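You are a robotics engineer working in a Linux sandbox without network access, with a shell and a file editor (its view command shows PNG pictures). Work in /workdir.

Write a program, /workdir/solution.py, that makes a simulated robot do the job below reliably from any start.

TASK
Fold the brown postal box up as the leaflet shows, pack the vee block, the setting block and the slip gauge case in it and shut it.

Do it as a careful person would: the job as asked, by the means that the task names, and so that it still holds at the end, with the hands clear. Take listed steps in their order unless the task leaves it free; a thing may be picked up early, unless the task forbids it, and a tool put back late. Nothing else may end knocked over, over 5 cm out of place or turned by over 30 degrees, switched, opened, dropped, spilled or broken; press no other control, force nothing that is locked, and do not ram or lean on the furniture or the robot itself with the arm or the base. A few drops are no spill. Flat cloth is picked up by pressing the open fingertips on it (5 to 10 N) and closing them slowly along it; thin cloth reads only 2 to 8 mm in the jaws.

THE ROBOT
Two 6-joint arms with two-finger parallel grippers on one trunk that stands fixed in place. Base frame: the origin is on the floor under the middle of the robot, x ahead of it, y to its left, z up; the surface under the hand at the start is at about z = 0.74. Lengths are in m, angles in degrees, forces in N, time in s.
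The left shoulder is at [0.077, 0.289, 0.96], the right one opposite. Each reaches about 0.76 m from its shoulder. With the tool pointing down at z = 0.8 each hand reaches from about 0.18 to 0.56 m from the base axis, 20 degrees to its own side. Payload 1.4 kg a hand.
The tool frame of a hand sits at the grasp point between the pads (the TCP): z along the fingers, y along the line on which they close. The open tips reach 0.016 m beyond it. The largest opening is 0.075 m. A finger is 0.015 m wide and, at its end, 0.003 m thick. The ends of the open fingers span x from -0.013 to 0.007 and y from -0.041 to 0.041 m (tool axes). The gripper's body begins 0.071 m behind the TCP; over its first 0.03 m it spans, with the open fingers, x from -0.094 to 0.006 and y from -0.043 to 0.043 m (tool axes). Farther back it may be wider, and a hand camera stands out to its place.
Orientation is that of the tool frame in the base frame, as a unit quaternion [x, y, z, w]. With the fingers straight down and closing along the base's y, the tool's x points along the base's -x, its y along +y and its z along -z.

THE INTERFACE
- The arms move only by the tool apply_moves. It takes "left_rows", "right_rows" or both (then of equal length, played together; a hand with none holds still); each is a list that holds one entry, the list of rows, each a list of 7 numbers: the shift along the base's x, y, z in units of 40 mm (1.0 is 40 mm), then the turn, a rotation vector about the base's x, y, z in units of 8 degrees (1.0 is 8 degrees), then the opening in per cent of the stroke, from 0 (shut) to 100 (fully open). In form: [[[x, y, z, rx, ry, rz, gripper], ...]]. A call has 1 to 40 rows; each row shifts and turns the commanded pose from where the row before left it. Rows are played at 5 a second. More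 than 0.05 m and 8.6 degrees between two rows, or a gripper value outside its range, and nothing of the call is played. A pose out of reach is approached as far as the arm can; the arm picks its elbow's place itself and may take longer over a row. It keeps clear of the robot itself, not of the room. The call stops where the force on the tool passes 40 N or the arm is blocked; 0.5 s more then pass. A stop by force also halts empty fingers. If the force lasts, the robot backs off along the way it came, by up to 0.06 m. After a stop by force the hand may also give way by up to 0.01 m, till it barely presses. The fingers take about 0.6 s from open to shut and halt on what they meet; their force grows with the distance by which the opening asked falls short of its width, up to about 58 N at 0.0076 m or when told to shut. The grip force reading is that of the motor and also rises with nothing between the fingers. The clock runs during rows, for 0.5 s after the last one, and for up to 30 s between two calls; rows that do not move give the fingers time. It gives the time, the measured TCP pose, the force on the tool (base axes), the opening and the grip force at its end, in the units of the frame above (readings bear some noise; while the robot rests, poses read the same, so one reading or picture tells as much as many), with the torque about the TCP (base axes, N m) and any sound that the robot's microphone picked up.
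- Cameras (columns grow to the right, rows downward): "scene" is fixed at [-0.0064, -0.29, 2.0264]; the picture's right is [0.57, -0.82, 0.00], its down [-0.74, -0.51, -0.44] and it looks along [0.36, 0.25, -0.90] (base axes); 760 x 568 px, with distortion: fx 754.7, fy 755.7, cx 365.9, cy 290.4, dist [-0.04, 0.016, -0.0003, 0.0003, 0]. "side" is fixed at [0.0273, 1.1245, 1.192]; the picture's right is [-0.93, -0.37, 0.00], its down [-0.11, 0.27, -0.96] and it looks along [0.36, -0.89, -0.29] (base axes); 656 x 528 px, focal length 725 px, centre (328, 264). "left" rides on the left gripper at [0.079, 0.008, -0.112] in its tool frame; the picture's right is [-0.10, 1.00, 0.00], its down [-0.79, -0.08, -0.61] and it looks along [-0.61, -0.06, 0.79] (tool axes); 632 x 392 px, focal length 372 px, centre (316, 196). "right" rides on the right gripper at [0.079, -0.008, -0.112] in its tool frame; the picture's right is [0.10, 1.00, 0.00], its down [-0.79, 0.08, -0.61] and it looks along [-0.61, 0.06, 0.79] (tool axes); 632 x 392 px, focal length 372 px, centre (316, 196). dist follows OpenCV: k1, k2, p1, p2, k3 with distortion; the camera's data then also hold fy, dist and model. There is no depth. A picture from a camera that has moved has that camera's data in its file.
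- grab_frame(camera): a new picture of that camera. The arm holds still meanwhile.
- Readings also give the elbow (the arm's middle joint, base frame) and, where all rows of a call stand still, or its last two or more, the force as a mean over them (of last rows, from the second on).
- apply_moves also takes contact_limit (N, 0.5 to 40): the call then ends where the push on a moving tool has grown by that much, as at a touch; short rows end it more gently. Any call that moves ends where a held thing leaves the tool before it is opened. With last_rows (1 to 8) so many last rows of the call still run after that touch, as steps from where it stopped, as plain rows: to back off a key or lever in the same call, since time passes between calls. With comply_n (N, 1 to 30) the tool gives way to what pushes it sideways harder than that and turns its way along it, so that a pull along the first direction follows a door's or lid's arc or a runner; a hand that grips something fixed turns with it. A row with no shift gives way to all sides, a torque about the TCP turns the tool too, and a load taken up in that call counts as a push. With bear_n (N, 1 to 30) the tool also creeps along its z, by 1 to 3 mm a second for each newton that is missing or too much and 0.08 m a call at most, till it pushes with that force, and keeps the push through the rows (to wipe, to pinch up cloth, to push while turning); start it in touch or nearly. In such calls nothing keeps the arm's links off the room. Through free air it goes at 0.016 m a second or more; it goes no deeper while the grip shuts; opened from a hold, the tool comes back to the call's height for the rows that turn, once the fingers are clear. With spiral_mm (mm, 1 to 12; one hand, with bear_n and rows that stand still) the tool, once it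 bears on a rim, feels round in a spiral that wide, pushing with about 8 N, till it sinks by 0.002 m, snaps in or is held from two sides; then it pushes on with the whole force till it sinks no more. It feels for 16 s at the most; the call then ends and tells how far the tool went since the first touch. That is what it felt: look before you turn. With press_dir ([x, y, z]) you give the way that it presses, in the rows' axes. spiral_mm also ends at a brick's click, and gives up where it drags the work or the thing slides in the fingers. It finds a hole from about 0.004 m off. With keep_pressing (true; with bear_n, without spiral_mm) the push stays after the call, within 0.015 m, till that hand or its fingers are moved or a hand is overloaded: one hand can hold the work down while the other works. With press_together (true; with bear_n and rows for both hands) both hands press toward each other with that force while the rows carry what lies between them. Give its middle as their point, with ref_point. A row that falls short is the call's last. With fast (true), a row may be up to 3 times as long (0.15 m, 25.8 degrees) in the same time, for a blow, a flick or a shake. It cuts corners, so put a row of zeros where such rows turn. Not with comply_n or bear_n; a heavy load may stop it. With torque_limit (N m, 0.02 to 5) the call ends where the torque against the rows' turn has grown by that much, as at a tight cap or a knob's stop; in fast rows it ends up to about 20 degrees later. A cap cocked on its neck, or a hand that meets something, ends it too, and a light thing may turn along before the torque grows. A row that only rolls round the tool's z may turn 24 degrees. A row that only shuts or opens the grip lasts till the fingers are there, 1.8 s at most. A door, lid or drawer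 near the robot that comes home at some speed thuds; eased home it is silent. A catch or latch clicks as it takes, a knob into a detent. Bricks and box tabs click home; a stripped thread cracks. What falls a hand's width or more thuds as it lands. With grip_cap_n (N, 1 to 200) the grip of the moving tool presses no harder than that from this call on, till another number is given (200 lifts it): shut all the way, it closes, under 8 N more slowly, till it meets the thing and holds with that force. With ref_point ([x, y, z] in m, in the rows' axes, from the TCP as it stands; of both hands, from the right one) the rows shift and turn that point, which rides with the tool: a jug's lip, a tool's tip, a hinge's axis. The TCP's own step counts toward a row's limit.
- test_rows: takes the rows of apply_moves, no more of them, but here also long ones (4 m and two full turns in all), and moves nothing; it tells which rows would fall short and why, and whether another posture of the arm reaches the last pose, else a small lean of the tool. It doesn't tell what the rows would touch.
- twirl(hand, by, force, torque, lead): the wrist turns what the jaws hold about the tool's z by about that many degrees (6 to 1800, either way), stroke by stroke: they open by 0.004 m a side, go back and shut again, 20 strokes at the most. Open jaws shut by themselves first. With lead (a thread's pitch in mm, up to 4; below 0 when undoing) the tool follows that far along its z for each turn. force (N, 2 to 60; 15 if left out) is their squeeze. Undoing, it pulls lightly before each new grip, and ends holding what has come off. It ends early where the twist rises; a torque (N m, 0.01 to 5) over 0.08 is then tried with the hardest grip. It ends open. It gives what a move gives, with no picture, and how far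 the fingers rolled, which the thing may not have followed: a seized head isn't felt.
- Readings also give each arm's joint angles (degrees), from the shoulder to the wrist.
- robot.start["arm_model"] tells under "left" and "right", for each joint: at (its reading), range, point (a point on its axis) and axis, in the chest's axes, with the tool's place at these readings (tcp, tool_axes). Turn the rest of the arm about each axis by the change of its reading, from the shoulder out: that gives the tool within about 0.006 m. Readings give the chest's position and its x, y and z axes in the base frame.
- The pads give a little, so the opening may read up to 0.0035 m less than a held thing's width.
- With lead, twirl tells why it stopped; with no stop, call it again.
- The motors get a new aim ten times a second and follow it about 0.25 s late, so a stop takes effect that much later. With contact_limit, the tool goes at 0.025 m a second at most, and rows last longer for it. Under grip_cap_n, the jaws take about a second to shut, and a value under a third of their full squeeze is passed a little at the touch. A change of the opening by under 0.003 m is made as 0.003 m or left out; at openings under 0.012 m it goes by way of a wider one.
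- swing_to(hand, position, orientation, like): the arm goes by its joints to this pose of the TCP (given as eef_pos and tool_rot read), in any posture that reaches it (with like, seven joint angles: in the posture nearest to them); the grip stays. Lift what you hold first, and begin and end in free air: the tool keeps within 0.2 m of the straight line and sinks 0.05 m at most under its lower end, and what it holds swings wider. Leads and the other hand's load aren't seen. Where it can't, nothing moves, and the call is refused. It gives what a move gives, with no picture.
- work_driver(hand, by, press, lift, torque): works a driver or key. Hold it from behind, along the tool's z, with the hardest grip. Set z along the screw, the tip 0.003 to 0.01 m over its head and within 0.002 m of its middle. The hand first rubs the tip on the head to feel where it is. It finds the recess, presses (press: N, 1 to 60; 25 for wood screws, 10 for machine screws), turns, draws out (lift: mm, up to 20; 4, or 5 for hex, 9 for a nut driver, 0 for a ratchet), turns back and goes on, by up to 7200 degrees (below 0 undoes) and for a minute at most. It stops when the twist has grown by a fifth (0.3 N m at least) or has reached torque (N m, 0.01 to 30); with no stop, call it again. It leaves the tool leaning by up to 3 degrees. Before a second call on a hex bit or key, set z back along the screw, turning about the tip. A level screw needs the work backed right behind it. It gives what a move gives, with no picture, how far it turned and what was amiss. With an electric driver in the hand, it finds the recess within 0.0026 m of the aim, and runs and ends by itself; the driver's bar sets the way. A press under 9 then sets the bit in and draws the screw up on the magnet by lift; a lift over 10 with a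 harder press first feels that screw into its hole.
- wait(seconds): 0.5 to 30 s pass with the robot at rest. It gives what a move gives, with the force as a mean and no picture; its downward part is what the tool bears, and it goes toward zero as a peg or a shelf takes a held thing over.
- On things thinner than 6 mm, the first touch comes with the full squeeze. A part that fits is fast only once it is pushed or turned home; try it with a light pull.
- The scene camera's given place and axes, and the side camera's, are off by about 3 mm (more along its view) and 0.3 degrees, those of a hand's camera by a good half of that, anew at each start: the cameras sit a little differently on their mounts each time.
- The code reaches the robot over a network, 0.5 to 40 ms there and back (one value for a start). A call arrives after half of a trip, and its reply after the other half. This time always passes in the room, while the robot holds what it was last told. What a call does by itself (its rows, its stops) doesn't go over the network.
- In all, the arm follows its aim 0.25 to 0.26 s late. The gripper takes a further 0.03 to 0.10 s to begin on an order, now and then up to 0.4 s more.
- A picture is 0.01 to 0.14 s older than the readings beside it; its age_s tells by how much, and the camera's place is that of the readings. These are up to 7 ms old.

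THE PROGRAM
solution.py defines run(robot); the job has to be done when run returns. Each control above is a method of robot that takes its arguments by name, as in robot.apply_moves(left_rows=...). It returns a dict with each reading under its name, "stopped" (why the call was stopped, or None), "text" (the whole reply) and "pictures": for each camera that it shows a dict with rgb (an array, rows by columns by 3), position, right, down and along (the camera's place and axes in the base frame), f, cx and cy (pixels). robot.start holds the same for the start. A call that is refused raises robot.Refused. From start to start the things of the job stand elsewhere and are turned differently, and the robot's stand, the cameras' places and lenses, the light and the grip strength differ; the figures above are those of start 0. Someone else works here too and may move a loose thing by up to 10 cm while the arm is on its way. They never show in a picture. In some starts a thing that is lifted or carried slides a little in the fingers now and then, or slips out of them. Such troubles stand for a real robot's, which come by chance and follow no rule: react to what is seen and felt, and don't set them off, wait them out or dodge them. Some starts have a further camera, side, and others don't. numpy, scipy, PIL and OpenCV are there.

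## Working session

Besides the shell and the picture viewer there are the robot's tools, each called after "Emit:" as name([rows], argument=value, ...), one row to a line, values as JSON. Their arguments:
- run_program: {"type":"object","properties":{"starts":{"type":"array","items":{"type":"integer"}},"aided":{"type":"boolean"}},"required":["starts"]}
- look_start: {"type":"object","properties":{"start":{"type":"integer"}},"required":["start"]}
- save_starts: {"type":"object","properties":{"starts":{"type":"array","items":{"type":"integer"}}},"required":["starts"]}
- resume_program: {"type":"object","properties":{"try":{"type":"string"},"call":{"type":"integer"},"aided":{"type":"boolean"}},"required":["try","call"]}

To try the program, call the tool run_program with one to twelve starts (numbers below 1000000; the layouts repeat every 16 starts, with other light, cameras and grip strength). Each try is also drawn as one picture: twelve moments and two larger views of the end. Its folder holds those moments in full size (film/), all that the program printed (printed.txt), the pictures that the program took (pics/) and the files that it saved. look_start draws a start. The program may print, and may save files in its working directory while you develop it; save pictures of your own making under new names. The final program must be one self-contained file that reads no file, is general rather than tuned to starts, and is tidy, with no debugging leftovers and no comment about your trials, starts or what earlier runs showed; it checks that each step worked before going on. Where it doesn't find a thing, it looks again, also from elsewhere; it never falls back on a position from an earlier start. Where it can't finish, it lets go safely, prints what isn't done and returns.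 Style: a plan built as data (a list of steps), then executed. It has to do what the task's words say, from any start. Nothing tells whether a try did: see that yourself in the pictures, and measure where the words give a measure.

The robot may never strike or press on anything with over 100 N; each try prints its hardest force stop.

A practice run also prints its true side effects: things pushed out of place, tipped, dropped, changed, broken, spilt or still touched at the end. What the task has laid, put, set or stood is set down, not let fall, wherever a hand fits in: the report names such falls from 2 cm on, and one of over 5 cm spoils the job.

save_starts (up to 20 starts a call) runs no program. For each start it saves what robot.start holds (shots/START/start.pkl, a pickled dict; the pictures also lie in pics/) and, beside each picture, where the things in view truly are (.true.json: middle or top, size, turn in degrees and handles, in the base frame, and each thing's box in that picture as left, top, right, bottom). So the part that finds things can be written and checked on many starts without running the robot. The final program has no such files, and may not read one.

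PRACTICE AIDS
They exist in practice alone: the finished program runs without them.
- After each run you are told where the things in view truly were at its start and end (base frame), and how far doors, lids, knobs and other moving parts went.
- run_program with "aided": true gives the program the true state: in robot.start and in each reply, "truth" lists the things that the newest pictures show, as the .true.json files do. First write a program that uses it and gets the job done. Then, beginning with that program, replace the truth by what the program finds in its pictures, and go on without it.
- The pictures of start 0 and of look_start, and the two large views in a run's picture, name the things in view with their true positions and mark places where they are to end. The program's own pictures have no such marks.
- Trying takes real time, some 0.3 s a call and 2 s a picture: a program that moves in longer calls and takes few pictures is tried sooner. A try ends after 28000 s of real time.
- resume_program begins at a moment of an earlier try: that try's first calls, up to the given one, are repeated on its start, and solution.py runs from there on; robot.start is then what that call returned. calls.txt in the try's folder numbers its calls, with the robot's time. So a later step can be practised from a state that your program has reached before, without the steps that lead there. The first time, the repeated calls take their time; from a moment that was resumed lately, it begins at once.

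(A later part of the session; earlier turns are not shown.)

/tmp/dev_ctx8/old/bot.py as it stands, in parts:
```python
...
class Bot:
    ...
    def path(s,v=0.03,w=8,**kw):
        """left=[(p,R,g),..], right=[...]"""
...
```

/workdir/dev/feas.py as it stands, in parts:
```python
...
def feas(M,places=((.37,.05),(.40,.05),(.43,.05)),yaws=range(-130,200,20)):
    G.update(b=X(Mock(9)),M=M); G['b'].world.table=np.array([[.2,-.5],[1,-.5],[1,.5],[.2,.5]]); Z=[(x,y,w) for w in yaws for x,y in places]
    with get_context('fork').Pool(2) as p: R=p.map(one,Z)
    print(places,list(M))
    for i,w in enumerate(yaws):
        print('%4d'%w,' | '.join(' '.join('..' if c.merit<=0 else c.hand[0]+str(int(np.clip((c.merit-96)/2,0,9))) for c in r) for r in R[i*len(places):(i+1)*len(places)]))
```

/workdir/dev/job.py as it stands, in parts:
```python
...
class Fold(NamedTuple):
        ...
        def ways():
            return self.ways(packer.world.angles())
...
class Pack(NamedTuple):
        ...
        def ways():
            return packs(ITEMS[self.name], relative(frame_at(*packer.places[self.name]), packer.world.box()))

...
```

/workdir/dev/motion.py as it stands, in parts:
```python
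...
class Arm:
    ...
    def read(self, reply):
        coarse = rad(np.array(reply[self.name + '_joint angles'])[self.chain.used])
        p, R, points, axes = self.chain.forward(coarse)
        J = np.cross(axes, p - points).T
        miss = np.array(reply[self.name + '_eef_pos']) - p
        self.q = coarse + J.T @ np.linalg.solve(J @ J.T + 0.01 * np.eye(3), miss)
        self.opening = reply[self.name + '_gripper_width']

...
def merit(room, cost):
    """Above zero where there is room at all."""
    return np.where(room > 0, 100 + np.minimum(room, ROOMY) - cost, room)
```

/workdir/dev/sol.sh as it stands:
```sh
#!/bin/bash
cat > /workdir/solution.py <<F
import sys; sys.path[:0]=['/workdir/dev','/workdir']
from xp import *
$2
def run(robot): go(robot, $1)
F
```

```bash
cd /workdir && cat dev/motion.py
```

```text
from finding import *

LAG = rad([0.35, 1.1, 0.8, 0.7, 0.75, 0.65])
STIFFNESS = np.array([80.0, 80, 80, 10, 10, 10])
ROOMY = 16


class Key(NamedTuple):
    """A pose on a hand's way: the point between the fingertips, the tool's axes, and how to get there."""
    tip: np.ndarray
    R: np.ndarray
    opening: float
    push: np.ndarray = np.zeros(3)
    twist: np.ndarray = np.zeros(3)
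    pace: float = 1.0
    pause: int = 0
    note: str = ''
    squeeze: float = 30.0

    def within(self, frame):
        R, t = frame
        return self._replace(tip=R @ self.tip + t, R=R @ self.R, push=R @ self.push, twist=R @ self.twist)

    def but(self, opening=None, back=0.0, shift=(0, 0, 0), **changes):
        """A plain key near this one; lengths in mm."""
        return Key(self.tip + (np.array(shift) - back * self.R[:, 2]) / 1000, self.R,
                   self.opening if opening is None else opening / 1000, **{'squeeze': self.squeeze, **changes})


# Where each hand waits, with its camera on the middle of the table.
LOOKOUTS = {'left': Key(np.array([0.31, 0.39, 0.96]), Rz(-72) @ Ry(-15) @ DOWN, STROKE),
            'right': Key(np.array([0.29, -0.30, 0.96]), Rz(66) @ Ry(-24) @ DOWN, STROKE)}


def columns(keys, *fields):
    return [np.array([getattr(key, field) for key in keys]) for field in fields]


class Arm:
    def __init__(self, name, start):
        self.name = name
        self.chain = Chain(start['arm_model'][name], np.array(start['chest position']))
        self.read(start)
        self.forget()

    def read(self, reply):
        coarse = rad(np.array(reply[self.name + '_joint angles'])[self.chain.used])
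        p, R, points, axes = self.chain.forward(coarse)
        J = np.cross(axes, p - points).T
        miss = np.array(reply[self.name + '_eef_pos']) - p
        self.q = coarse + J.T @ np.linalg.solve(J @ J.T + 0.01 * np.eye(3), miss)
        self.opening = reply[self.name + '_gripper_width']

    def forget(self):
        """Take the measured pose for the commanded one."""
        self.goal, self.command, self.grip = self.q, self.chain.forward(self.q)[:2], self.opening
        self.lag, self.key, self.unsure = np.zeros(6), None, True

    def astray(self):
        """Whether, in free air, the robot's command may differ from the one reckoned here."""
        (p, R), (wanted_p, wanted_R) = self.chain.forward(self.q)[:2], self.chain.forward(self.goal)[:2]
        return self.unsure or math.dist(p, wanted_p) > 0.01 or np.linalg.norm(unspin(R @ wanted_R.T)) > rad(3)

    def friction(self, q):
        p, R, points, axes = self.chain.forward(q)
        masses = np.vstack([points[2:], p + R @ [-0.04, 0, -0.09]]) - points[1]
        load = [12.5, 7.25, 2.25, 4, 6] @ np.cross(masses, UP) @ axes[1]
        return LAG * [1, 0.55 + abs(load) / 14, 1, 1, 1, 1]

    def row(self, q, opening, longest):
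        """The row that brings the joints to q in spite of their friction."""
        self.lag = np.clip(self.lag + (q - self.goal) / rad(0.2), -1, 1) if (q != self.goal).any() else self.lag
        p, R = self.chain.forward(np.clip(q + self.lag * self.friction(q), *(self.chain.limits + [0.02, -0.02]).T))[:2]
        shift, turn = p - self.command[0], deg(unspin(R @ self.command[1].T))
        shift *= min(1, longest * 0.049 / (np.linalg.norm(shift) + 1e-12))
        turn *= min(1, longest * 8.5 / (np.linalg.norm(turn) + 1e-12))
        self.goal, self.grip = q, opening
        self.command = (self.command[0] + shift, spin(rad(turn)) @ self.command[1])
        return [*(shift / 0.04).tolist(), *(turn / 8).tolist(), float(np.clip(opening / STROKE * 100, 0, 100))]


class Body:
    """Moves the arms to true poses, allowing for the errors of their readings and the softness of their joints."""

    def __init__(self, robot):
        self.robot = robot
        self.arms = {hand: Arm(hand, robot.start) for hand in HANDS}
        self.world = World({hand: arm.chain for hand, arm in self.arms.items()})
        self.casts, self.blocks = {}, {}
        self.reply, self.laden, self.heard, self.offset = robot.start, None, '', np.zeros(3)
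        self.mover, self.failures = HANDS[0], 0

    def take(self, reply):
        self.reply = reply
        self.heard += ' '.join(re.findall(r'heard:.*', reply['text']))
        for arm in self.arms.values():
            arm.read(reply)

    def view(self, camera, reply=None):
        reply, arm = reply or self.robot.grab_frame(camera=camera), self.arms.get(camera)
        view = View(camera, reply['pictures'][camera], arm and arm.q, self.casts.get(camera))
        self.casts[camera] = view.cast
        self.world.aim(view)
        view.hide(block_corners(np.eye(3), 0, CHEST))
        for hand in HANDS:
            for solid in arm_solids(self.balls(hand), 0.002 if hand == camera else 0.012):
                view.hide(solid)
        return view

    def key_at(self, hand, q):
        p, R = self.world.arm(hand, q)[:2]
        return Key(p + TIP * R[:, 2], R, self.arms[hand].grip)

    def measured(self, hand):
        return self.key_at(hand, self.arms[hand].q)

    def wanted(self, hand):
        return self.arms[hand].key or self.key_at(hand, self.arms[hand].goal)

    def readings(self, hand, tip, R):
        """The joint readings at true poses, and how far each lies beyond the arm's length."""
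        turn, shift = self.world.foot(hand)
        q, over = self.arms[hand].chain.inverse((tip - TIP * R[..., 2] - shift) @ turn, turn.T @ R)
        return q - self.world.joint_error(hand), over

    def solve(self, hand, tip, R, push=None, twist=None):
        """Joint angles to ask for, and by how many degrees or mm they keep within the arm's range."""
        chain = self.arms[hand].chain
        asked, over = self.readings(hand, tip, R)
        if push is not None:
            points, axes = self.world.arm(hand, asked)[2:]
            moments = np.cross(tip[..., None, :] - points, push[..., None, :]) + twist[..., None, :]
            asked = asked + (moments * axes).sum(-1) / STIFFNESS
        margin = deg(np.minimum(asked - chain.limits[:, 0], chain.limits[:, 1] - asked)) - [0, 0, 18, 0, 0, 0]
        return asked, np.minimum(margin.min(-1) - 2, -over * np.where(over > 0, 200, 1000))

    def joints(self, hand, keys):
        return self.solve(hand, *columns(keys, 'tip', 'R', 'push', 'twist'))

    def balls(self, hand, q=None, opening=None):
        arm = self.arms[hand]
        q, opening = (arm.q, arm.opening) if q is None else (q, opening)
        return arm_balls(arm.chain, self.world.arm(hand, q), opening)

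    def told_balls(self, hand, q, opening):
        """The arm as the robot's own guard against collisions sees it."""
        chain = self.arms[hand].chain
        return arm_balls(chain, chain.forward(q), opening)

    def claim(self, hand):
        """The room that an arm takes now."""
        return np.stack([self.balls(hand), self.told_balls(hand, self.arms[hand].goal, self.arms[hand].grip)])

    def gaps(self, hand, asked, opening, partner=None, centres=None, box=None, touch=None):
        """Room to spare, in mm, for each row of joint angles. The fingers may meet the panels in `touch`."""
        told = self.told_balls(hand, asked, opening)
        centres = self.balls(hand, asked, opening) if centres is None else centres
        column = self.arms[hand].chain.foot + [[0, 0, 0.8], [0, 0, 1.0]]
        (Rb, tb), placed = box or (self.world.box(), fold(self.world.angles()))
        far = BALL_DEPTH > (0 if touch is None else 0.05)
        apart, radii = centres[:, far], RADII[far]
        gaps = {'table': apart[..., 2] - radii - TABLE_Z + 0.002,
                'box': panel_gaps(placed, (apart - tb) @ Rb) - radii + 0.004,
                'chest': np.minimum(block_gaps(CHEST, told) - 0.021, block_gaps(CHEST, centres) - 0.005) - RADII,
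                'shoulder': (block_gaps(column, told) - RADII)[:, :HAND_COUNT] - 0.075,
                'upper arm': np.linalg.norm(told[:, HAND_COUNT - 1, None] - told[:, -2:], axis=-1) - 0.085}
        if touch is not None:
            near = ~far & (BALL_DEPTH > 0.005)
            others = [name for name in NAMES if name not in touch]
            gaps['fingers'] = 3 * (panel_gaps(placed, (centres[:, near] - tb) @ Rb, others) - RADII[near])
            low = centres[..., 2] < TABLE_Z + 0.008
            gaps['edge'] = np.where(low, inside(self.world.table, centres[..., :2]) - 0.004, 1)
        for name, (R, t, bounds) in self.blocks.items():
            gap = block_gaps(bounds, (centres - t) @ R) - RADII
            gaps[name] = gap - 0.012 if name == 'leaflet' else 2 * gap
        if partner is not None:
            gaps['other arm'] = arm_gaps(centres, told, partner)[:, None]
        return {name: 1000 * gap.min(-1) for name, gap in gaps.items()}

    def play(self, hand, way, **options):
        """Play rows of (joint angles, opening)."""
        arm, idle, self.mover = self.arms[hand], self.arms[other(hand)], hand
        while way:
            rows = [arm.row(*step, 3 if 'fast' in options else 1) for step in way[:40]]
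            self.take(self.robot.apply_moves(**{hand + '_rows': [rows]}, **options))
            stopped, held = self.reply['stopped'] or '', idle.key
            if stopped:
                arm.forget()
                idle.forget()
                if self.laden or 'left the tool' not in stopped:
                    raise Trouble(stopped)
                if held:
                    self.follow(idle.name, [held])
            elif 'out of reach' in self.reply['text']:
                arm.forget()
                raise Trouble(f'the {hand} hand fell short')
            row = re.search(r'row (\d+)', stopped)
            way = way[max(1, int(row[1])) if row else 40:]

    def follow(self, hand, keys):
        """Go through keys on straight lines."""
        rows = [self.wanted(hand)]
        for b in keys:
            a = rows[-1]
            turn = unspin(b.R @ a.R.T)
            count = math.ceil(max(math.dist(a.tip, b.tip) / 0.012, deg(np.linalg.norm(turn)) / 5.5,
                                  math.dist(a.push, b.push) / 3, 0.01) / b.pace)
            rows += [Key(a.tip + s * (b.tip - a.tip), spin(s * turn) @ a.R, *(x + s * (y - x) for x, y in zip(a[2:5], b[2:5])))
                     for s in np.arange(1, count) / count] + [b] * (1 + b.pause)
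        q, margin = self.joints(hand, rows[1:])
        if margin.min() < -2:
            raise Trouble(f'out of reach of the {hand} hand')
        self.play(hand, [(angles, key.opening) for angles, key in zip(q, rows[1:])], grip_cap_n=keys[-1].squeeze)
        self.arms[hand].key = keys[-1]

    def settle(self, hand):
        """Nudge the joints that friction holds off their goals."""
        arm = self.arms[hand]
        for _ in range(2):
            if np.linalg.norm(self.measured(hand).tip - self.key_at(hand, arm.goal).tip) < 0.0015:
                break
            miss = arm.goal - arm.q
            grow = np.where(miss * arm.lag > 0, np.minimum(np.abs(miss) / arm.friction(arm.q), 1), 0)
            arm.lag = np.where(np.abs(miss) > rad(0.12), np.sign(miss) * (1 + grow), 0)
            self.play(hand, [(arm.goal, arm.grip)] * 2)

    def trim(self, hand):
        """Make up for the sag under a load."""
        goal, shift = self.wanted(hand), np.zeros(3)
        for _ in range(3):
            miss = goal.tip - self.offset - self.measured(hand).tip
            if np.linalg.norm(miss) < 0.003:
                break
            shift += 0.8 * miss
            self.follow(hand, [goal._replace(tip=goal.tip + shift, pause=1)])
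        self.offset = self.offset + shift

    def feel(self, hand):
        """Take over where the edge that a finger pushes on has turned out to be."""
        way = unit(self.wanted(hand).push * [1, 1, 0])
        self.offset = way * np.clip((self.measured(hand).tip - self.wanted(hand).tip) @ way, -0.008, 0.008)

    def borne(self, hand):
        if self.measured(hand).tip[2] < self.wanted(hand).tip[2] - 0.011:
            raise Trouble('the fingers missed the wall')

    def pinched(self, hand):
        if not 0.0007 < self.arms[hand].opening < 0.012:
            raise Trouble('the fingers did not close on the card')

    def gripped(self, hand):
        if not 0.034 < self.arms[hand].opening < 0.049:
            raise Trouble('the fingers did not close on the item')
        self.laden = hand

    def set_down(self, hand):
        self.gripped(hand)
        self.laden = None

    def perform(self, hand, keys):
        """Go through keys given in the box's frame, and at each note do what it names."""
        part, self.offset = [], np.zeros(3)
        for key, after in zip(keys, [*keys[1:], None]):
            R, t = self.world.box()
            part.append(key.within((R, t + self.offset)))
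            if key.note or after is None or after.squeeze != key.squeeze:
                self.follow(hand, part)
                part = []
            if key.note:
                getattr(self, key.note)(hand)

    def route(self, hand, key):
        """Joint angles at the corners of a free way to the key."""
        arm, partner = self.arms[hand], self.claim(other(hand))
        here, box = self.key_at(hand, arm.goal), (self.world.box(), fold(self.world.angles()))
        opening = max(arm.grip, key.opening)

        def room(q, opening=opening):
            return np.min(list(self.gaps(hand, q, opening, partner, box=box).values()), axis=0)

        side = 1 if hand == 'left' else -1
        vias = [k.but(back=back, shift=shift) for k in (here, key)
                for back, shift in ((40, (0, 0, 20)), (0, (0, 0, 70)), (0, (-30, 0, 150)), (0, (0, 90 * side, 60)))]
        q, margin = self.joints(hand, [key, *vias, LOOKOUTS[hand]])
        if margin[0] < -1:
            raise Trouble(f'out of reach of the {hand} hand')
        nodes = np.vstack([arm.goal, q[margin >= -1]])
        chance = np.random.default_rng(0)
        pairs = chance.integers(len(nodes), size=(40, 2))
        nodes = np.vstack([nodes, np.clip(nodes[pairs].mean(1) + chance.normal(0, 0.3, (40, 6)),
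                                          *(arm.chain.limits + [0.1, -0.1]).T)])
        ends = room(nodes)
        keep = (ends > ROOMY) | (np.arange(len(nodes)) < 2)
        nodes, ends = nodes[keep], np.minimum(ends[keep] - 2, ROOMY)
        lengths = cdist(nodes, nodes, 'seuclidean', V=[0.3, 0.3, 0.3, 1, 1, 2]) + 0.3
        while True:
            total, before = dijkstra(lengths, indices=1, return_predecessors=True)
            if np.isinf(total[0]):
                raise Trouble(f'no free way for the {hand} hand')
            chain = [0]
            while chain[-1] != 1:
                chain.append(before[chain[-1]])
            for a, b in zip(chain, chain[1:]):
                s = np.linspace(0, 1, 5 + int(lengths[a, b] * 9))
                need = np.minimum(np.minimum(ends[a] + 25 * s, ends[b] + 25 * (1 - s)), ROOMY)
                if (room(nodes[a] + s[:, None] * (nodes[b] - nodes[a])) < need).any():
                    lengths[a, b] = lengths[b, a] = 0
                    break
            else:
                return nodes[chain]

    def travel(self, hand, key):
        """Go to a key through free air."""
        arm, corners, rows = self.arms[hand], self.route(hand, key), []
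        self.world.slacken(hand, key is LOOKOUTS[hand])
        for a, b in zip(corners, corners[1:]):
            p, R = arm.chain.forward(np.linspace(a, b, 11))[:2]
            turns = deg(np.linalg.norm(unspin(R[1:] @ R[:-1].transpose(0, 2, 1)), axis=1))
            count = math.ceil(10 * max(np.linalg.norm(np.diff(p, axis=0), axis=1).max() / 0.05, turns.max() / 13)) + 1
            rows += [a + s * (b - a) for s in np.minimum((np.arange(count) + 0.5) / (count - 1 + 1e-9), 1)]
        self.play(hand, [(q, key.opening) for q in rows + rows[-1:]], fast=True)
        if arm.astray():
            with suppress(self.robot.Refused):
                self.take(self.robot.swing_to(hand=hand, position=arm.command[0].tolist(), like=self.reply[hand + '_joint angles'],
                                              orientation=Rotation.from_matrix(arm.command[1]).as_quat().tolist()))
                arm.unsure = False
        arm.key = key

    def park(self, hand):
        if self.arms[hand].key is not LOOKOUTS[hand]:
            self.travel(hand, LOOKOUTS[hand])

    def rate(self, hand, options, box, touch, partner=None):
        """The room, in mm or degrees, that a hand has in each way of doing a thing, and the room that it takes."""
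        (Rb, tb), count = box[0], len(options)
        tip, R, opening, push, twist = (np.array([[key[i] for key in keys] for _, keys in options]) for i in range(5))
        tip, R = tip @ Rb.T + tb, Rb @ R
        asked, margin = self.solve(hand, tip, R, push @ Rb.T, twist @ Rb.T)
        room = np.where(np.abs(np.diff(asked[..., 5], axis=1)).max(1, initial=0) < 2.6, margin.min(1), -90)
        claims, self.why = [None] * count, ['joints'] * count
        for i in np.flatnonzero(room > 0):
            centres = self.balls(hand, self.readings(hand, tip[i], R[i])[0], opening[i])
            gaps = {'joints': room[i], **self.gaps(hand, asked[i], opening[i], partner, centres, box, touch)}
            self.why[i] = min(gaps, key=lambda name: gaps[name].min())
            room[i] = gaps[self.why[i]].min()
            claims[i] = np.concatenate([centres, self.told_balls(hand, asked[i], opening[i])])
        return room, claims

    def choose(self, options, holds=None, hands=HANDS, frame=None, angles=None, touch=NAMES):
        """The best of several (cost, keys in the box's frame) ways to do one thing, and to hold the box meanwhile."""
        box = (frame or self.world.box(), fold({**self.world.angles(), **(angles or {})}))
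        best, chance = Choice(-np.inf, -np.inf, None, None, []), np.random.default_rng(self.failures)
        for hand in hands:
            idle = other(hand)
            costs = [cost for cost, _ in options] + min(self.failures, 2) * chance.uniform(0, 4, len(options))
            q = self.joints(idle, [LOOKOUTS[idle]])[0][0]
            waiting = None if holds else np.stack([self.balls(idle, q, STROKE), self.told_balls(idle, q, STROKE)])
            room, claims = self.rate(hand, options, box, touch, waiting)
            worth, why = merit(room, costs), self.why
            order = np.argsort(-worth)
            if not holds or worth.max() <= 0:
                best = max(best, Choice(worth.max(), room[order[0]], hand, order[0], [], why[order[0]]))
                continue
            own, taken = self.rate(idle, holds, box, ())
            free = np.flatnonzero(own > 0)
            held = np.array([[half[-1] for half in np.split(taken[k], 2)] for k in free])
            for i in order[:40 * bool(len(free))]:
                if worth[i] <= max(best.merit, 0):
                    break
                left = np.minimum(np.minimum(own[free], room[i]), 1000 * arm_gaps(held[:, 0], held[:, 1], claims[i]))
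                both = merit(left, [costs[i] + holds[k][0] for k in free])
                k = both.argmax()
                if both[k] > best.merit:
                    best = Choice(both[k], left[k], hand, i, holds[free[k]][1], f'{why[i]} {room[i]:.0f}')
        return best


class Choice(NamedTuple):
    merit: float
    room: float
    hand: str
    index: int
    hold: list
    why: str = ''


def arm_gaps(centres, told, partner):
    """The room between rows of one arm's postures and all that the other claims, truly and to the robot's guard."""
    gaps = []
    for mine, theirs, spare in zip((centres, told), np.split(partner, 2), (0.008, 0.018)):
        between = cdist(mine[:, COARSE].reshape(-1, 3), theirs[:, COARSE].reshape(-1, 3))
        between = (between - np.tile(RADII[COARSE], len(theirs))).min(1).reshape(len(mine), -1)
        gaps.append((between - RADII[COARSE]).min(1) - spare)
    return np.minimum(*gaps)


def merit(room, cost):
    """Above zero where there is room at all."""
    return np.where(room > 0, 100 + np.minimum(room, ROOMY) - cost, room)
```

```bash
cd /workdir && cat dev/xp.py dev/feas.py dev/ed.py dev/brief.py dev/log.sh
```

```text
"""development harness: logging subclass of Packer; AIDED uses the truth for the box"""
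from job import *
import job, pickle, time
np.set_printoptions(precision=1,suppress=True,linewidth=200)
TN={'left side':'side-','right side':'side+','left back ear':'back ear-','right back ear':'back ear+','left front ear':'front ear-','right front ear':'front ear+','back wall':'back','front wall':'front','lid':'lid','lid flap':'flap','wall top':'top','inner wall':'inner','left lid wing':'wing-','right lid wing':'wing+'}
SH={'side-':'s-','side+':'s+','front ear-':'fe-','front ear+':'fe+','back ear-':'be-','back ear+':'be+','front':'fr','top':'tp','inner':'in','back':'bk','lid':'lid','flap':'fl','wing-':'w-','wing+':'w+'}
FINE=[]
def tangles(T): return {TN[t['name'][17:]]:t['now'] for t in T if t['name'][17:] in TN}
def tthing(T,n='brown postal box'):
    b=[t for t in T if t['name']==n]
    return np.array([*b[0]['centre'][:2],rad(b[0]['yaw']+90*(n=='vee block'))]) if b else None
def ints(a): return '('+','.join('%.0f'%x for x in a).replace('-0,','0,')+')'
def overlay(W,v):
    W.aim(v); pts,px,n,sw,free=W.edges(v); im=(255*(v.rgb[...,::-1]/255.)**.7).astype(np.uint8)
    for (x,y),f in zip(px,free): cv2.circle(im,(int(round(x)),int(round(y))),1,(255,0,0) if f else (0,0,255),-1)
    return im
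def push(arm):
    p,R,points,axes=arm.chain.forward(arm.q)
    return np.linalg.lstsq(np.cross(axes,p+TIP*R[:,2]-points)/STIFFNESS[:,None],arm.goal-arm.q,rcond=None)[0]
def world(chains,x,P,table):
    """a World from saved x, P, also of the old layout"""
    W=World(chains); W.table=table
    if len(x)==len(W.x): W.x,W.P=x.copy(),P.copy(); return W
    old=['play','scene','side']+[h+k for h in HANDS for k in ('',' joints',' slack',' foot')]; a=list(range(17)); b=list(range(17))
    for i,k in enumerate(old):
        if k in W.at: a+=range(17+6*i,23+6*i); b+=range(W.at[k].start,W.at[k].stop)
    W.x[b]=x[a]; W.P[np.ix_(b,b)]=P[np.ix_(a,a)]; return W
def log(*a):
    with open('log.txt','a') as f: print(*a,file=f)
job.print=log
class X(Packer):
    n=0; mock=False; aided=False; detail=(); step=''; index=0
    def __init__(s,robot):
        super().__init__(robot); s.T={}; s.shown={}; s.t0=time.time(); s.batch=[]; s.peak=0
    def note(s,reply):
        for t in reply.get('truth') or []: s.T[t['name']]=t
    @property
    def truth(s): return list(s.T.values())
    def take(s,reply):
        super().take(reply); s.note(reply); s.peak=max([s.peak]+[np.linalg.norm(reply[h+'_ft_force']) for h in HANDS])
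        for l in reply.get('text','').split('\n'):
            if l.strip() and not s.mock and not l.startswith(('left joints','right joints','stops so','left_','right_','t:','chest','truth')): log('  TEXT',l[:200])
    def view(s,c,reply=None):
        reply=reply or s.robot.grab_frame(camera=c); s.note(reply); v=super().view(c,reply); s.n+=1; v.n=s.n
        if not s.mock:
            p=dict(reply['pictures'][c]); p['rgb']=cv2.imencode('.png',p['rgb'])[1]
            pickle.dump(dict(name=c,pic=p,q=v.q,cast=v.cast,clear=np.packbits(v.clear>0),truth=s.truth,x=s.world.x.copy(),P=s.world.P.copy(),step=s.step,t=s.reply['t']),open(f'v{s.n:03d}.pk','wb'))
        return v
    def true_state(s):
        x=s.state(**tangles(s.truth)); b=tthing(s.truth)
        if b is not None: b[2]=x[2]+wrap(b[2]-x[2]); x[:3]=b
        return x
    def diff(s,a,b,least=1.5):
        Rb=Rz(deg(b[2])); d=a-b
        return 'box%s'%ints([*(Rb.T@[*d[:2],0])[:2]*1000,deg(d[2])]),[k for k in SH if abs(deg(d[3+CREASES.index(k)]))>least]
    def st(s,tag,*hs):
        Rb,tb=s.world.box(); A=tangles(s.truth); ch=[k for k in SH if k in A and abs(A[k]-s.shown.get(k,0))>1.5]; s.shown.update({k:A[k] for k in ch})
        log(tag,*[f"{h[0]} d{ints(Rb.T@(s.measured(h).tip-s.wanted(h).tip)*1000)} F{ints(Rb.T@push(s.arms[h]))} g{s.arms[h].opening*1000:.0f}"+(" R"+ints(Rb.T@s.reply[h+"_ft_force"]) if np.linalg.norm(s.reply[h+"_ft_force"])>18 else "") for h in hs],s.diff(s.true_state(),s.state())[0],' '.join(f'{SH[k]}={A[k]:.0f}' for k in ch if k not in FINE),*[f'{A[k]:.1f}' for k in FINE],*([ints(10*on_panel('inner',A,38.6)[0][1:])] if 'inner' in FINE else []))
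    def follow(s,hand,keys):
        if not any(d in s.step for d in s.detail): return super().follow(hand,keys)
        for k in keys: super().follow(hand,[k]); s.st('   '+ints(relative((k.R,k.tip),s.world.box())[1]*1000),hand)
    def work(s,ways,choice,item=None,outcome=None):
        k=ways()[choice.index][1][1] if choice.index is not None else None
        log('  %s %s%s room %.0f merit %.0f (%s) #%s'%(getattr(ways,'func',ways).__qualname__.replace('.<locals>','').replace('Packer.',''),choice.hand,'' if not item else ' '+item,choice.room,choice.merit,choice.why,choice.index),ints([*s.pose()[:2]*1000,deg(s.pose()[2])]))
        super().work(ways,choice,item,outcome)
        if item and not s.mock and 'by_' in str(ways): s.view('scene'); log('    ',ints(ways.args[:2]) if 'push' in str(ways) else '',ints(s.places[item][:3]*[1000,1000,57.3]),'->',ints(tthing(s.truth,item)*[1000,1000,57.3]) if s.T else '')
        if s.mock and item and 'push' in str(ways):
            t=s.T[item]; t['centre']=list(np.array(t['centre'])+Rz(deg(s.places[item][2])+ways.args[0])[:,0]*ways.args[1]/1000); log('    ',ints(ways.args[:2]),ints(np.array(t['centre'])*1000))
        elif s.mock and item:
            K=ways()[choice.index][1]; F=s.world.box(); a,b=K[1].within(F),K[-1].within(F); t=s.T[item]; dy=deg(unspin(b.R@a.R.T)[2])
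            t['centre']=list(b.tip+Rz(dy)@(np.array(t['centre'])-a.tip)); t['yaw']=deg(bearing(b.R[:,1]))+90*(item!='vee block'); log('    ',ints(a.tip[:2]*1000),'->',ints(b.tip[:2]*1000))
    def sight(s,hand,item=None):
        a=relative((np.eye(3),s.measured(hand).tip),s.world.box())[1]; was=s.places.get(item)
        if not s.mock: super().sight(hand,item)
        d=(relative((np.eye(3),s.measured(hand).tip),s.world.box())[1]-a)*1000 if not item else (s.places[item]-was)[:3]*[1000,1000,57]
        if abs(d).max()>2.5: log('    sight v%d corr'%s.n,ints(d))
    def inspect(s,before,after):
        n=s.n; x,P=s.world.x.copy(),s.world.P.copy()
        if s.mock: s.world.reset(slice(0,17),after,[.001,.001]+[.01]*15); return
        try: super().inspect(before,after)
        finally: pickle.dump(dict(views=list(range(n+1,s.n+1)),before=before,after=after,x=x,P=P,table=s.world.table,leaflet=s.leaflet,chains=s.world.chains,true=s.true_state(),est=s.state(),step=s.step,places=s.places),open(f'i{n+1:03d}.pk','wb'))
        t=s.true_state(); e=s.state(); bx,ch=s.diff(np.r_[e[:3],t[3:]],np.r_[after[:3],getattr(s,'was',before)[3:]],3); s.was=t; eb,ec=s.diff(e,t,5); g=lambda x,k:deg(x[3+CREASES.index(k)])
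        ec=[k for k in ec if before[3+CREASES.index(k)]!=after[3+CREASES.index(k)] or (abs(g(e,k)-g(t,k))>14 and k not in ('top','inner'))]
        log('    => i%d'%(n+1),bx,*[f'{SH[k]}={g(t,k):.0f}' for k in ch],'peak %.0f'%s.peak,*(['| err',*[f'{SH[k]}{g(e,k)-g(t,k):+.0f}' for k in ec]] if ec else [])); s.peak=0
    def spot_items(s,view):
        if not s.mock:
            r=super().spot_items(view)
            for n in r:
                if s.places[n][3] and n in s.step: R,t=relative(frame_at(*s.places[n]),s.world.box()); log('    lies at',ints([*t[:2]*1000,deg(unspin(R)[2])]),'v%d'%s.n)
            return r
        s.places.update({n:np.r_[tthing(s.truth,n),CARD*(math.dist(tthing(s.truth,n)[:2],s.pose()[:2])<.07)] for n in ITEMS}); return set(ITEMS)
    def save(s):
        pickle.dump({k:v for k,v in s.__dict__.items() if k not in ('robot','reply','view')},open('state_%02d.pk'%s.index,'wb'))
_attempt=job.attempt
def attempt(b,step):
    i=[s.what for s in PLAN].index(step.what); b.step,b.index=step.what,i
    log('%d %s  t=%.1f call=%d real=%.0f'%(i,step.what,b.reply['t'],b.robot.count,time.time()-b.t0))
    if not b.attempts[step.what]: b.calls=b.robot.count; b.save()
    _attempt(b,step)
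job.attempt=attempt
class Counted:
    def __init__(s,r): s.r=r; s.count=0; s.start=r.start; s.Refused=r.Refused
    def __getattr__(s,k):
        def f(**a): s.count+=1; return getattr(s.r,k)(**a)
        return f
def go(robot,aided=False,resume=None,last=99,detail=(),plan=None,tries=None):
    plan=[s._replace(tries=tries or s.tries) for s in plan or PLAN]
    if resume:
        S=pickle.load(open('/workdir/shots/15/start.pkl','rb'))
        for k in ('arm_model','chest position'): robot.start.setdefault(k,S[k])
        waited='left_joint angles' not in robot.start
        if waited: robot.start.update(robot.wait(seconds=.5))
    b=X(Counted(robot))
    if resume:
        b.__dict__.update(pickle.load(open('/workdir/runs/%s/state_%02d.pk'%resume,'rb'))); b.__dict__.pop('packed',0); b.world=world(b.world.chains,b.world.x,b.world.P,getattr(b.world,'table',getattr(b,'table',0))); b.t0=time.time(); [setattr(a,'unsure',True) for a in b.arms.values()]; b.robot.count=b.calls+waited-(resume[0][:3]=='076'); b.step=''
    b.aided,b.detail,b.mock=aided,detail,type(robot).__name__=='Mock'
    left=execute(b,plan[b.index:last+1])
    log('LEFT',[s.what for s in left[:1]],'t=%.0f real=%.0f'%(b.reply['t'],time.time()-b.t0)); print('left:',[s.what for s in left[:1]])
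    return b
"""feasibility tables: feas(dict name->(options,pins,angles))"""
import sys,os; os.environ['OPENBLAS_NUM_THREADS']='1'; sys.path[:0]=['/workdir','/workdir/dev']
from mock import Mock
from xp import *
from multiprocessing import get_context
G={}
def one(z):
    return [G['b'].choose(o,p,frame=frame_at(z[0],z[1],rad(z[2])),angles=a,touch=t[0] if t else NAMES) for o,p,a,*t in G['M'].values()]
def feas(M,places=((.37,.05),(.40,.05),(.43,.05)),yaws=range(-130,200,20)):
    G.update(b=X(Mock(9)),M=M); G['b'].world.table=np.array([[.2,-.5],[1,-.5],[1,.5],[.2,.5]]); Z=[(x,y,w) for w in yaws for x,y in places]
    with get_context('fork').Pool(2) as p: R=p.map(one,Z)
    print(places,list(M))
    for i,w in enumerate(yaws):
        print('%4d'%w,' | '.join(' '.join('..' if c.merit<=0 else c.hand[0]+str(int(np.clip((c.merit-96)/2,0,9))) for c in r) for r in R[i*len(places):(i+1)*len(places)]))
def sub(f,a,b,n=1):
    f='/workdir/dev/%s.py'%f; s=open(f).read(); assert s.count(a)>=1,(f,a); open(f,'w').write(s.replace(a,b) if n==0 else s.replace(a,b,n))
def between(f,a,b,new):
    f='/workdir/dev/%s.py'%f; s=open(f).read(); i=s.index(a); j=s.index(b,i); open(f,'w').write(s[:i]+new+s[j:])
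"""compact summary of run logs: python3 dev/brief.py RUN..."""
import sys,glob,re
for r in sys.argv[1:]:
  for d in sorted(glob.glob('/workdir/runs/%03d_*'%int(r))):
    L=open(d+'/log.txt').read().split('\n'); blocks=[]
    for l in L:
        if re.match(r'\d+ ',l): blocks.append([l])
        elif blocks: blocks[-1].append(l)
    print('==',d[14:],L[-2][:100])
    for b,n in zip(blocks,blocks[1:]+[['end']]):
        again=n[0].split()[0]==b[0].split()[0] or (n[0]=='end' and 'LEFT []' not in L[-2]) or (n[0]!='end' and int(n[0].split()[0])<int(b[0].split()[0]))
        odd=[l for l in b[1:] if (': ' in l and 'click' not in l)]
        if odd or (again and not ('pack' in b[0] and 'set_aside' in b[1])):
            print(' ',re.sub(r' +t=\S+| real.*','',b[0]),'|',' '.join(re.sub(r' merit.*?#',' #',re.sub(r'\S*ways |box\(-?[01],-?[01],-?[01]\) ','',l.strip()))[:110] for l in b[1:] if l.strip() and not l.startswith(('LEFT','  TEXT stop'))))
#!/bin/bash
# log.sh RUNGLOB [FROM [TO]]
awk -v a=${2:-0} -v b=${3:-99} '/^[0-9]+ /{p=($1>=a&&$1<=b)} p' /workdir/runs/$1*/log.txt | sed 's/ real=[0-9]*//; s/ merit [0-9]*//; s/Fold.do.ways //; s/  t=[0-9.]*//; s/(the readings.*//; s/; the commanded.*//' | grep -v 'TEXT stopped' | cut -c1-150
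```

```bash
cd /workdir && cat > /tmp/f.py <<'E'
import sys; sys.path[:0]=['/workdir/dev']
from feas import *
A={n:0 for n in CREASES}; A.update({'side-':88,'side+':88,**{n:-20 for n in CREASES if 'ear' in n}})
M={}
for s in EARS[:2]:
    o=s.ways(A); M[s.what]=(o,s.pin(),A)
    M[s.what+' no-30']=([x for i,x in enumerate(o) if i%5],s.pin(),A)
feas(M,places=((.37,.05),(.40,.05),(.43,.05),(.40,.11),(.40,-.01)),yaws=range(-75,1,10))
M={}
for s in EARS[2:]:
    o=s.ways(A); M[s.what]=(o,s.pin(),A)
    M[s.what+' no-30']=([x for i,x in enumerate(o) if i%5],s.pin(),A)
feas(M,places=((.37,.05),(.40,.05),(.43,.05),(.40,.11),(.40,-.01)),yaws=range(-5,56,10))
E
time python3 /tmp/f.py
```

```text
((0.37, 0.05), (0.4, 0.05), (0.43, 0.05), (0.4, 0.11), (0.4, -0.01)) ['turn the back ear- in', 'turn the back ear- in no-30', 'turn the back ear+ in', 'turn the back ear+ in no-30']
 -75 l6 l6 r5 r5 | l6 l6 r3 r3 | l6 l6 r3 .. | l6 l6 r3 .. | l6 l6 r5 r5
 -65 l6 l6 r3 r3 | l6 l6 r3 l0 | l6 l6 r3 .. | l6 l6 r3 l0 | l6 l6 r5 r5
 -55 l6 l6 r3 l0 | l6 l6 r3 l0 | l6 l6 r1 .. | l6 l6 l0 l0 | l6 l6 r3 r0
 -45 l6 l6 r3 l1 | l6 l6 r3 l0 | l6 l6 r0 .. | l6 l6 l2 l2 | l6 l6 r3 ..
 -35 l6 l6 r3 l1 | l6 l6 l3 l3 | l6 l6 l0 l0 | l6 l6 l3 l3 | l6 l6 r3 l0
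 -25 l6 l6 l3 l3 | l6 l6 l4 l4 | l6 l6 l1 l1 | l6 l6 l4 l4 | l6 l6 l4 l4
 -15 l5 l5 l6 l6 | l5 l5 l3 l3 | l5 l5 l4 l4 | l6 l6 l5 l5 | l3 l3 l1 l1
  -5 l0 l0 l2 l2 | l1 l1 l3 l3 | l1 l1 l2 l2 | l3 l3 l6 l6 | r0 l0 l1 l1
((0.37, 0.05), (0.4, 0.05), (0.43, 0.05), (0.4, 0.11), (0.4, -0.01)) ['turn the front ear- in', 'turn the front ear- in no-30', 'turn the front ear+ in', 'turn the front ear+ in no-30']
  -5 l0 .. l2 l1 | l0 .. l0 l0 | l0 .. l0 .. | l0 .. l2 l1 | l0 l0 r0 r0
   5 l0 .. l3 l1 | l0 .. l0 r0 | l0 .. r0 r0 | .. .. l2 l1 | r0 r0 r1 r1
  15 r0 r0 l3 r3 | r1 r1 l3 r0 | r1 r1 l0 r0 | r0 r0 l3 l2 | r4 r4 r2 r2
  25 r5 r5 l3 l3 | r6 r6 l3 r0 | r6 r6 l1 .. | r3 r3 l3 l3 | r6 r6 r4 r4
  35 r6 r6 l3 l3 | r6 r6 l3 l0 | r6 r6 l3 .. | r6 r6 l3 l3 | r6 r6 l3 r0
  45 r6 r6 l5 l5 | r6 r6 l3 l3 | r6 r6 l3 .. | r6 r6 l5 l5 | r6 r6 l3 r0
  55 r6 r6 l5 l5 | r6 r6 l5 l5 | r6 r6 l3 .. | r6 r6 l5 l5 | r6 r6 l3 ..
real	2m52.889s
user	4m49.728s
sys	0m27.679s
```

```bash
cd /workdir && cat > dev/tab.py <<'E'
"""python3 dev/tab.py 'regex of step' [first run]: the last work line and outcome of each attempt"""
import sys,glob,re
first=int(sys.argv[2]) if len(sys.argv)>2 else 0
for d in sorted(glob.glob('/workdir/runs/*')):
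    if int(d[14:17])<first: continue
    try: L=open(d+'/log.txt').read().split('\n')
    except: continue
    blocks=[]
    for l in L:
        if re.match(r'\d+ ',l): blocks.append([l])
        elif blocks: blocks[-1].append(l)
    for b in blocks:
        if re.search(sys.argv[1],b[0]):
            k=[i for i,l in enumerate(b) if 'do.ways' in l]
            if k: print(d[14:],re.sub(r' +t=\S+| real.*','',b[0]),'|',' '.join(re.sub(r' merit.*?#',' #',re.sub(r'\S*ways |box\(-?[01],-?[01],-?[01]\) |=> i\d+','',l.strip()))[:70] for l in b[k[-1]:] if l.strip() and not l.strip().startswith(('LEFT','TEXT','(','sight')))[:140])
E
python3 dev/tab.py 'turn the .* ear' 76 | sed 's/turn the //'
```

```text
087_start0 9 back ear- in call=215 | left room 11 #7 (362,46,-18)  be-=82 peak 17
087_start0 10 back ear+ in call=245 | left room 13 #8 (362,46,-18)  be+=81 peak 17
087_start0 11 front ear- in call=257 | right room 16 #8 (399,66,23)  fe-=82 peak 17
087_start0 12 front ear+ in call=278 | left room 17 #5 (399,65,23)  fe+=85 peak 17
087_start13 9 back ear- in call=334 | left room 23 #7 (362,71,-46)  be-=84 peak 17
087_start13 10 back ear+ in call=346 | left room 16 #3 (380,70,-31)  box(-1,2,1) be+=79 peak 18
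087_start13 11 front ear- in call=374 | right room 11 #8 (405,66,23)  fe-=82 peak 17
087_start13 12 front ear+ in call=402 | left room 17 #5 (405,66,23)  fe+=85 peak 17
087_start2 9 back ear- in call=163 | left room 18 #7 (398,113,-34)  be-=85 peak 18
087_start2 10 back ear+ in call=193 | left room 15 #2 (399,113,-34)  be+=81 peak 17
087_start2 11 front ear- in call=205 | right room 9 #9 (403,128,24)  fe-=76 peak 17
087_start2 11 front ear- in call=226 | right room 10 #9 (403,128,24)  fe-=83 peak 18
087_start2 12 front ear+ in call=238 | left room 15 #6 (403,128,24)  fe+=83 peak 16
087_start6 9 back ear- in call=145 | left room 19 #8 (359,92,-35)  be-=84 peak 17
087_start6 10 back ear+ in call=166 | left room 12 #7 (360,92,-35)  be+=81 peak 17
090_start1 9 back ear- in call=171 | left room 22 #7 (380,49,-34)  s-=91 be-=83 peak 17
090_start1 10 back ear+ in call=201 | right room 16 #5 (381,49,-34)  be+=-7 peak 21 | err be++5
090_start1 10 back ear+ in call=213 | left room 15 #2 (382,49,-33)  be+=83 peak 16
090_start1 11 front ear- in call=225 | right room 5 #9 (404,150,24)  fe-=76 peak 16
090_start1 11 front ear- in call=246 | right room 5 #9 (405,149,24)  fe-=81 peak 17
090_start1 12 front ear+ in call=258 | left room 17 #5 (405,150,24)  fe+=84 peak 17
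090_start3 9 back ear- in call=188 | left room 18 #7 (458,74,-35)  be-=83 peak 16 | err be--7
090_start3 9 back ear- in call=209 | left room 18 #7 (458,74,-35)  be-=87 peak 18
090_start3 10 back ear+ in call=221 | left room 16 #2 (443,69,-14)  be+=86 peak 19
090_start3 11 front ear- in call=242 | right room 16 #8 (461,71,23)  fe-=82 peak 18
090_start3 12 front ear+ in call=263 | left room 3 #10 (461,70,24)  fe+=86 peak 18
090_start4 9 back ear- in call=148 | left room 17 #7 (401,110,-36)  be-=85 peak 17
090_start4 10 back ear+ in call=169 | left room 17 #2 (402,110,-36)  be+=83 peak 16
090_start4 11 front ear- in call=181 | right room 13 #4 (398,127,23)  fe-=84 peak 16
090_start4 12 front ear+ in call=202 | left room 16 #6 (399,126,23)  s+=70 fe+=82 peak 18
090_start5 9 back ear- in call=270 | right room 4 #5 (401,69,45)  box(4,-13,6) s-=94 be-=4 peak 18
090_start5 9 back ear- in call=291 | left room 6 #9 (377,69,-2)  be-=84 peak 18 | err s-+21 be--81
090_start5 9 back ear- in call=312 | left room 9 #14 (377,70,-2)  s-=89 be-=88 peak 17 | err s-+23 be--89
090_start5 9 back ear- in call=324 | left room 5 #9 (378,70,-2)  s-=92 peak 17 | err s-+20 be--70
090_start5 9 back ear- in call=336 | left room 8 #9 (378,70,-2)  peak 16 | err s-+22 be--75
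090_start5 9 back ear- in call=348 | left room 17 #7 (402,-54,-35)  s-=93 peak 18
090_start5 10 back ear+ in call=369 | right room 18 #5 (403,-55,-35)  be+=-8 peak 18 | err be++6
090_start5 10 back ear+ in call=381 | left room 5 #9 (378,73,2)  be+=81 peak 18
090_start5 11 front ear- in call=402 | right room 12 #8 (401,69,24)  s-=92 fe-=82 peak 17
090_start5 12 front ear+ in call=423 | left room 17 #5 (402,69,24)  fe+=84 peak 17
090_start7 9 back ear- in call=196 | left room 23 #7 (400,94,-35)  be-=86 peak 19
090_start7 10 back ear+ in call=217 | left room 18 #2 (400,94,-35)  be+=82 peak 18
090_start7 11 front ear- in call=229 | right room 9 #8 (397,128,23)  fe-=80 peak 16
090_start7 11 front ear- in call=258 | right room 13 #9 (397,128,23)  s-=86 fe-=86 peak 16
090_start7 12 front ear+ in call=270 | left room 19 #5 (397,128,23)  fe+=85 peak 17
099_start4 12 front ear+ in call=202 | left room 16 #6 (399,126,23)  fe+=90 peak 18
100_start1 9 back ear- in call=170 | left room 23 #7 (383,46,-34)  be-=86 peak 17
100_start1 10 back ear+ in call=234 | right room 13 #5 (384,46,-34)  s+=94 be+=-9 peak 20
100_start1 10 back ear+ in call=246 | left room 14 #2 (386,47,-33)  be+=82 peak 19
100_start1 11 front ear- in call=258 | right room 9 #8 (402,71,23)  fe-=80 peak 18
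100_start1 11 front ear- in call=279 | right room 14 #9 (403,71,23)  s-=81 fe-=86 peak 17
100_start1 12 front ear+ in call=291 | left room 19 #5 (403,71,23)  fe+=86 peak 19
100_start4 9 back ear- in call=154 | left room 18 #7 (400,111,-35)  box(2,1,-0) be-=86 peak 17
100_start4 10 back ear+ in call=175 | left room 15 #2 (402,111,-36)  be+=83 peak 17
100_start4 11 front ear- in call=187 | right room 16 #4 (402,107,23)  fe-=84 peak 15
100_start4 12 front ear+ in call=208 | left room 18 #5 (403,107,23)  fe+=84 peak 17
100_start5 9 back ear- in call=171 | right room 8 #5 (401,85,46)  box(2,-1,0) be-=84 peak 17
100_start5 10 back ear+ in call=192 | right room 19 #5 (400,-51,-29)  be+=-6 peak 18
100_start5 10 back ear+ in call=241 | right room 19 #5 (400,-51,-29)  be+=-1 peak 18
100_start5 10 back ear+ in call=253 | right room 19 #5 (400,-52,-29)  be+=82 peak 17
100_start5 11 front ear- in call=265 | right room 18 #8 (403,69,39)  fe-=82 peak 17
100_start5 12 front ear+ in call=286 | left room 16 #5 (403,69,39)  fe+=84 peak 18
100_start6 9 back ear- in call=132 | left room 23 #7 (363,111,-39)  be-=82 peak 17
100_start6 10 back ear+ in call=144 | left room 12 #7 (364,111,-40)  be+=79 peak 18
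100_start6 10 back ear+ in call=156 | left room 23 #7 (363,111,-39)  be+=83 peak 17
100_start6 11 front ear- in call=168 | right room 17 #4 (397,73,23)  s-=84 fe-=83 peak 17
100_start6 12 front ear+ in call=207 | left room 18 #5 (397,73,23)  fe+=84 peak 17
107_start1 10 back ear+ in call=234 | left room 8 #2 (384,46,-34)  box(-3,1,2) be+=91 peak 17
```

```bash
cd /workdir && cat solution.py; dev/log.sh 107 | head -30; dev/sol.sh "resume=('100_start1',10), last=10, detail=('ear',), tries=1" "
PLAN[10]=PLAN[10]._replace(ways=lambda a: crimps('back ear+',a)[5:6])
X.station=lambda s,y,j,h=0: j(s.world.box())"
```

```text
import sys; sys.path[:0]=['/workdir/dev','/workdir']
from xp import *

def run(robot): go(robot, resume=('100_start1',10), last=10, detail=('ear',), tries=1)
10 turn the back ear+ in call=234
  left room 8 (joints 8) #2 (384,46,-34)
   (0,-10,7) r d(-3,-4,-3) F(0,0,-0) g0 box(-1,1,0) s-=91 s+=91 fe-=-40 fe+=-25 be-=86 be+=-41
   (0,-10,3) r d(-6,-4,-3) F(1,1,-12) g0 box(-1,1,0) 
   (130,104,67) l d(0,0,-6) F(-1,0,2) g14 box(-1,0,0) 
   (140,104,18) l d(-5,2,-6) F(-1,0,1) g14 box(-1,0,0) 
   (88,104,18) l d(-7,0,-5) F(0,0,0) g14 box(-1,0,0) be+=31
   (80,96,19) l d(-2,0,-1) F(-1,-1,0) g30 box(-1,0,0) s+=93 be+=50
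   (76,76,21) l d(-1,-7,-1) F(0,-1,1) g42 box(-2,0,0) be+=101
   (77,50,20) l d(3,-5,0) F(0,-1,1) g35 box(-2,0,0) s+=90 be+=149
   (78,44,18) l d(-5,-5,-1) F(0,0,0) g20 box(-2,0,0) s+=93 be+=156
   (77,44,16) l d(-1,-4,-0) F(0,-1,0) g6 box(-2,0,0) s+=102 be+=172
   (78,44,19) l d(-4,0,-3) F(0,0,1) g30 box(-2,0,0) s+=92 be+=148
   (76,68,20) l d(-3,0,-2) F(0,0,0) g38 box(-2,0,0) s+=90 be+=108
   (78,88,20) l d(-2,-1,-1) F(0,0,0) g34 box(-2,0,0) be+=91
   (71,88,51) l d(-2,-1,-0) F(0,0,0) g34 box(-2,0,0) 
   (79,28,52) l d(-2,0,-2) F(0,0,1) g40 box(-2,0,0) 
   (84,28,27) l d(-5,1,-5) F(0,0,1) g40 box(-1,0,0) 
   (71,28,27) l d(-4,3,-6) F(-4,-1,2) g24 box(-4,0,1) s+=93
   (84,28,27) l d(0,2,-2) F(0,0,0) g42 box(-4,0,1) 
   (75,28,71) l d(-2,1,-3) F(0,0,1) g42 box(-4,0,1) 
   (0,-10,7) r d(-4,0,-1) F(0,0,-0) g0 box(-4,2,1) 
   (0,-10,53) r d(-2,1,1) F(0,0,-0) g0 box(-4,2,1) 
    => i82 box(-3,1,2) be+=91 peak 17
LEFT [] t=538
```

Emit:
resume_program(try="100_start1", call=234, aided=true)

```text
start 1: the program ran to its end; ended at 536 s after 31 calls; force stops 0; side effects: none; picture: runs/108_start1/film.png
truly, at the start (base frame, m): brown postal box middle [0.343, 0.082, 0.741], turned 138.0 degrees; vee block middle [0.474, 0.008, 0.752], turned 50.0 degrees; brown postal box inside top [0.342, 0.08, 0.743], turned 138.0 degrees; setting block middle [0.447, -0.17, 0.75], turned 129.0 degrees; slip gauge case middle [0.571, -0.044, 0.751], turned 41.0 degrees; brown postal box left lid wing middle [0.291, -0.112, 0.741], turned to 0.0 degrees (shut 90.0, open 0.0); brown postal box right side middle [0.268, 0.149, 0.741], turned to 0.0 degrees (shut 90.0, open 0.0); brown postal box left back ear middle [0.358, -0.052, 0.741], turned to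 0.0 degrees (shut 90.0, open 0.0); brown postal box right front ear middle [0.329, 0.217, 0.741], turned to 0.0 degrees (shut 90.0, open 0.0); brown postal box front wall middle [0.403, 0.149, 0.741], turned to -0.0 degrees (shut 90.0, open 0.0); brown postal box right back ear middle [0.208, 0.082, 0.741], turned to 0.0 degrees (shut 90.0, open 0.0); brown postal box lid middle [0.225, -0.05, 0.741], turned to -0.0 degrees (shut 90.0, open 0.0); brown postal box back wall middle [0.282, 0.014, 0.741], turned to -0.0 degrees (shut 90.0, open 0.0); brown postal box wall top middle [0.418, 0.166, 0.741], turned to 0.0 degrees (shut 90.0, open 0.0); brown postal box lid flap middle [0.171, -0.11, 0.741], turned to -0.0 degrees (shut 90.0, open 0.0); brown postal box inner wall middle [0.433, 0.182, 0.741], turned to 0.0 degrees (shut 90.0, open 0.0)
truly, at the end (base frame, m): brown postal box middle [0.384, 0.048, 0.742], turned -34.0 degrees; vee block middle [0.535, -0.2, 0.752], turned 102.0 degrees; brown postal box inside top [0.385, 0.049, 0.743], turned -34.0 degrees; setting block middle [0.43, -0.216, 0.75], turned -168.0 degrees; slip gauge case middle [0.604, -0.121, 0.751], turned 17.0 degrees; brown postal box left lid wing middle [0.408, 0.247, 0.742], turned to 0.1 degrees (shut 90.0, open 0.0); box leaflet middle [0.606, 0.417, 0.873], turned -43.0 degrees; brown postal box inner wall middle [0.308, -0.064, 0.742], turned to -0.0 degrees (shut 90.0, open 0.0); brown postal box right front ear middle [0.409, -0.077, 0.761], turned to -25.1 degrees (shut 90.0, open 0.0); brown postal box left back ear middle [0.373, 0.139, 0.76], turned to 85.5 degrees (shut 90.0, open 0.0); brown postal box lid flap middle [0.527, 0.261, 0.741], turned to -0.0 degrees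 (shut 90.0, open 0.0); brown postal box wall top middle [0.321, -0.046, 0.742], turned to -0.0 degrees (shut 90.0, open 0.0); brown postal box lid middle [0.482, 0.194, 0.742], turned to 0.0 degrees (shut 90.0, open 0.0); brown postal box front wall middle [0.333, -0.028, 0.742], turned to 0.4 degrees (shut 90.0, open 0.0); brown postal box left side middle [0.316, 0.093, 0.761], turned to 91.1 degrees (shut 90.0, open 0.0); brown postal box back wall middle [0.434, 0.123, 0.741], turned to -0.0 degrees (shut 90.0, open 0.0)
truly, parts that move: brown postal box left lid wing turns from 90 (shut) to 0 (open) degrees: 0 at the start, 0 to 0.1 on the way, 0.1 at the end; brown postal box right side turns from 90 (shut) to 0 (open) degrees: 0 at the start, 0 to 118.1 on the way, 93.7 at the end; brown postal box left back ear turns from 90 (shut) to 0 (open) degrees: 0 at the start, 0 to 85.6 on the way, 85.5 at the end; brown postal box right front ear turns from 90 (shut) to 0 (open) degrees: 0 at the start, -25.1 to 0 on the way, -25.1 at the end; brown postal box front wall turns from 90 (shut) to 0 (open) degrees: -0 at the start, -0 to 0.4 on the way, 0.4 at the end; brown postal box right back ear turns from 90 (shut) to 0 (open) degrees: 0 at the start, -41 to 6.1 on the way, -8.1 at the end; brown postal box lid turns from 90 (shut) to 0 (open) degrees: -0 at the start, -0 to -0 on the way, 0 at the end; brown postal box back wall turns from 90 (shut) to 0 (open) degrees: -0 at the start, -0.1 to -0 on the way, -0 at the end
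left: ['turn the back ear+ in']
```

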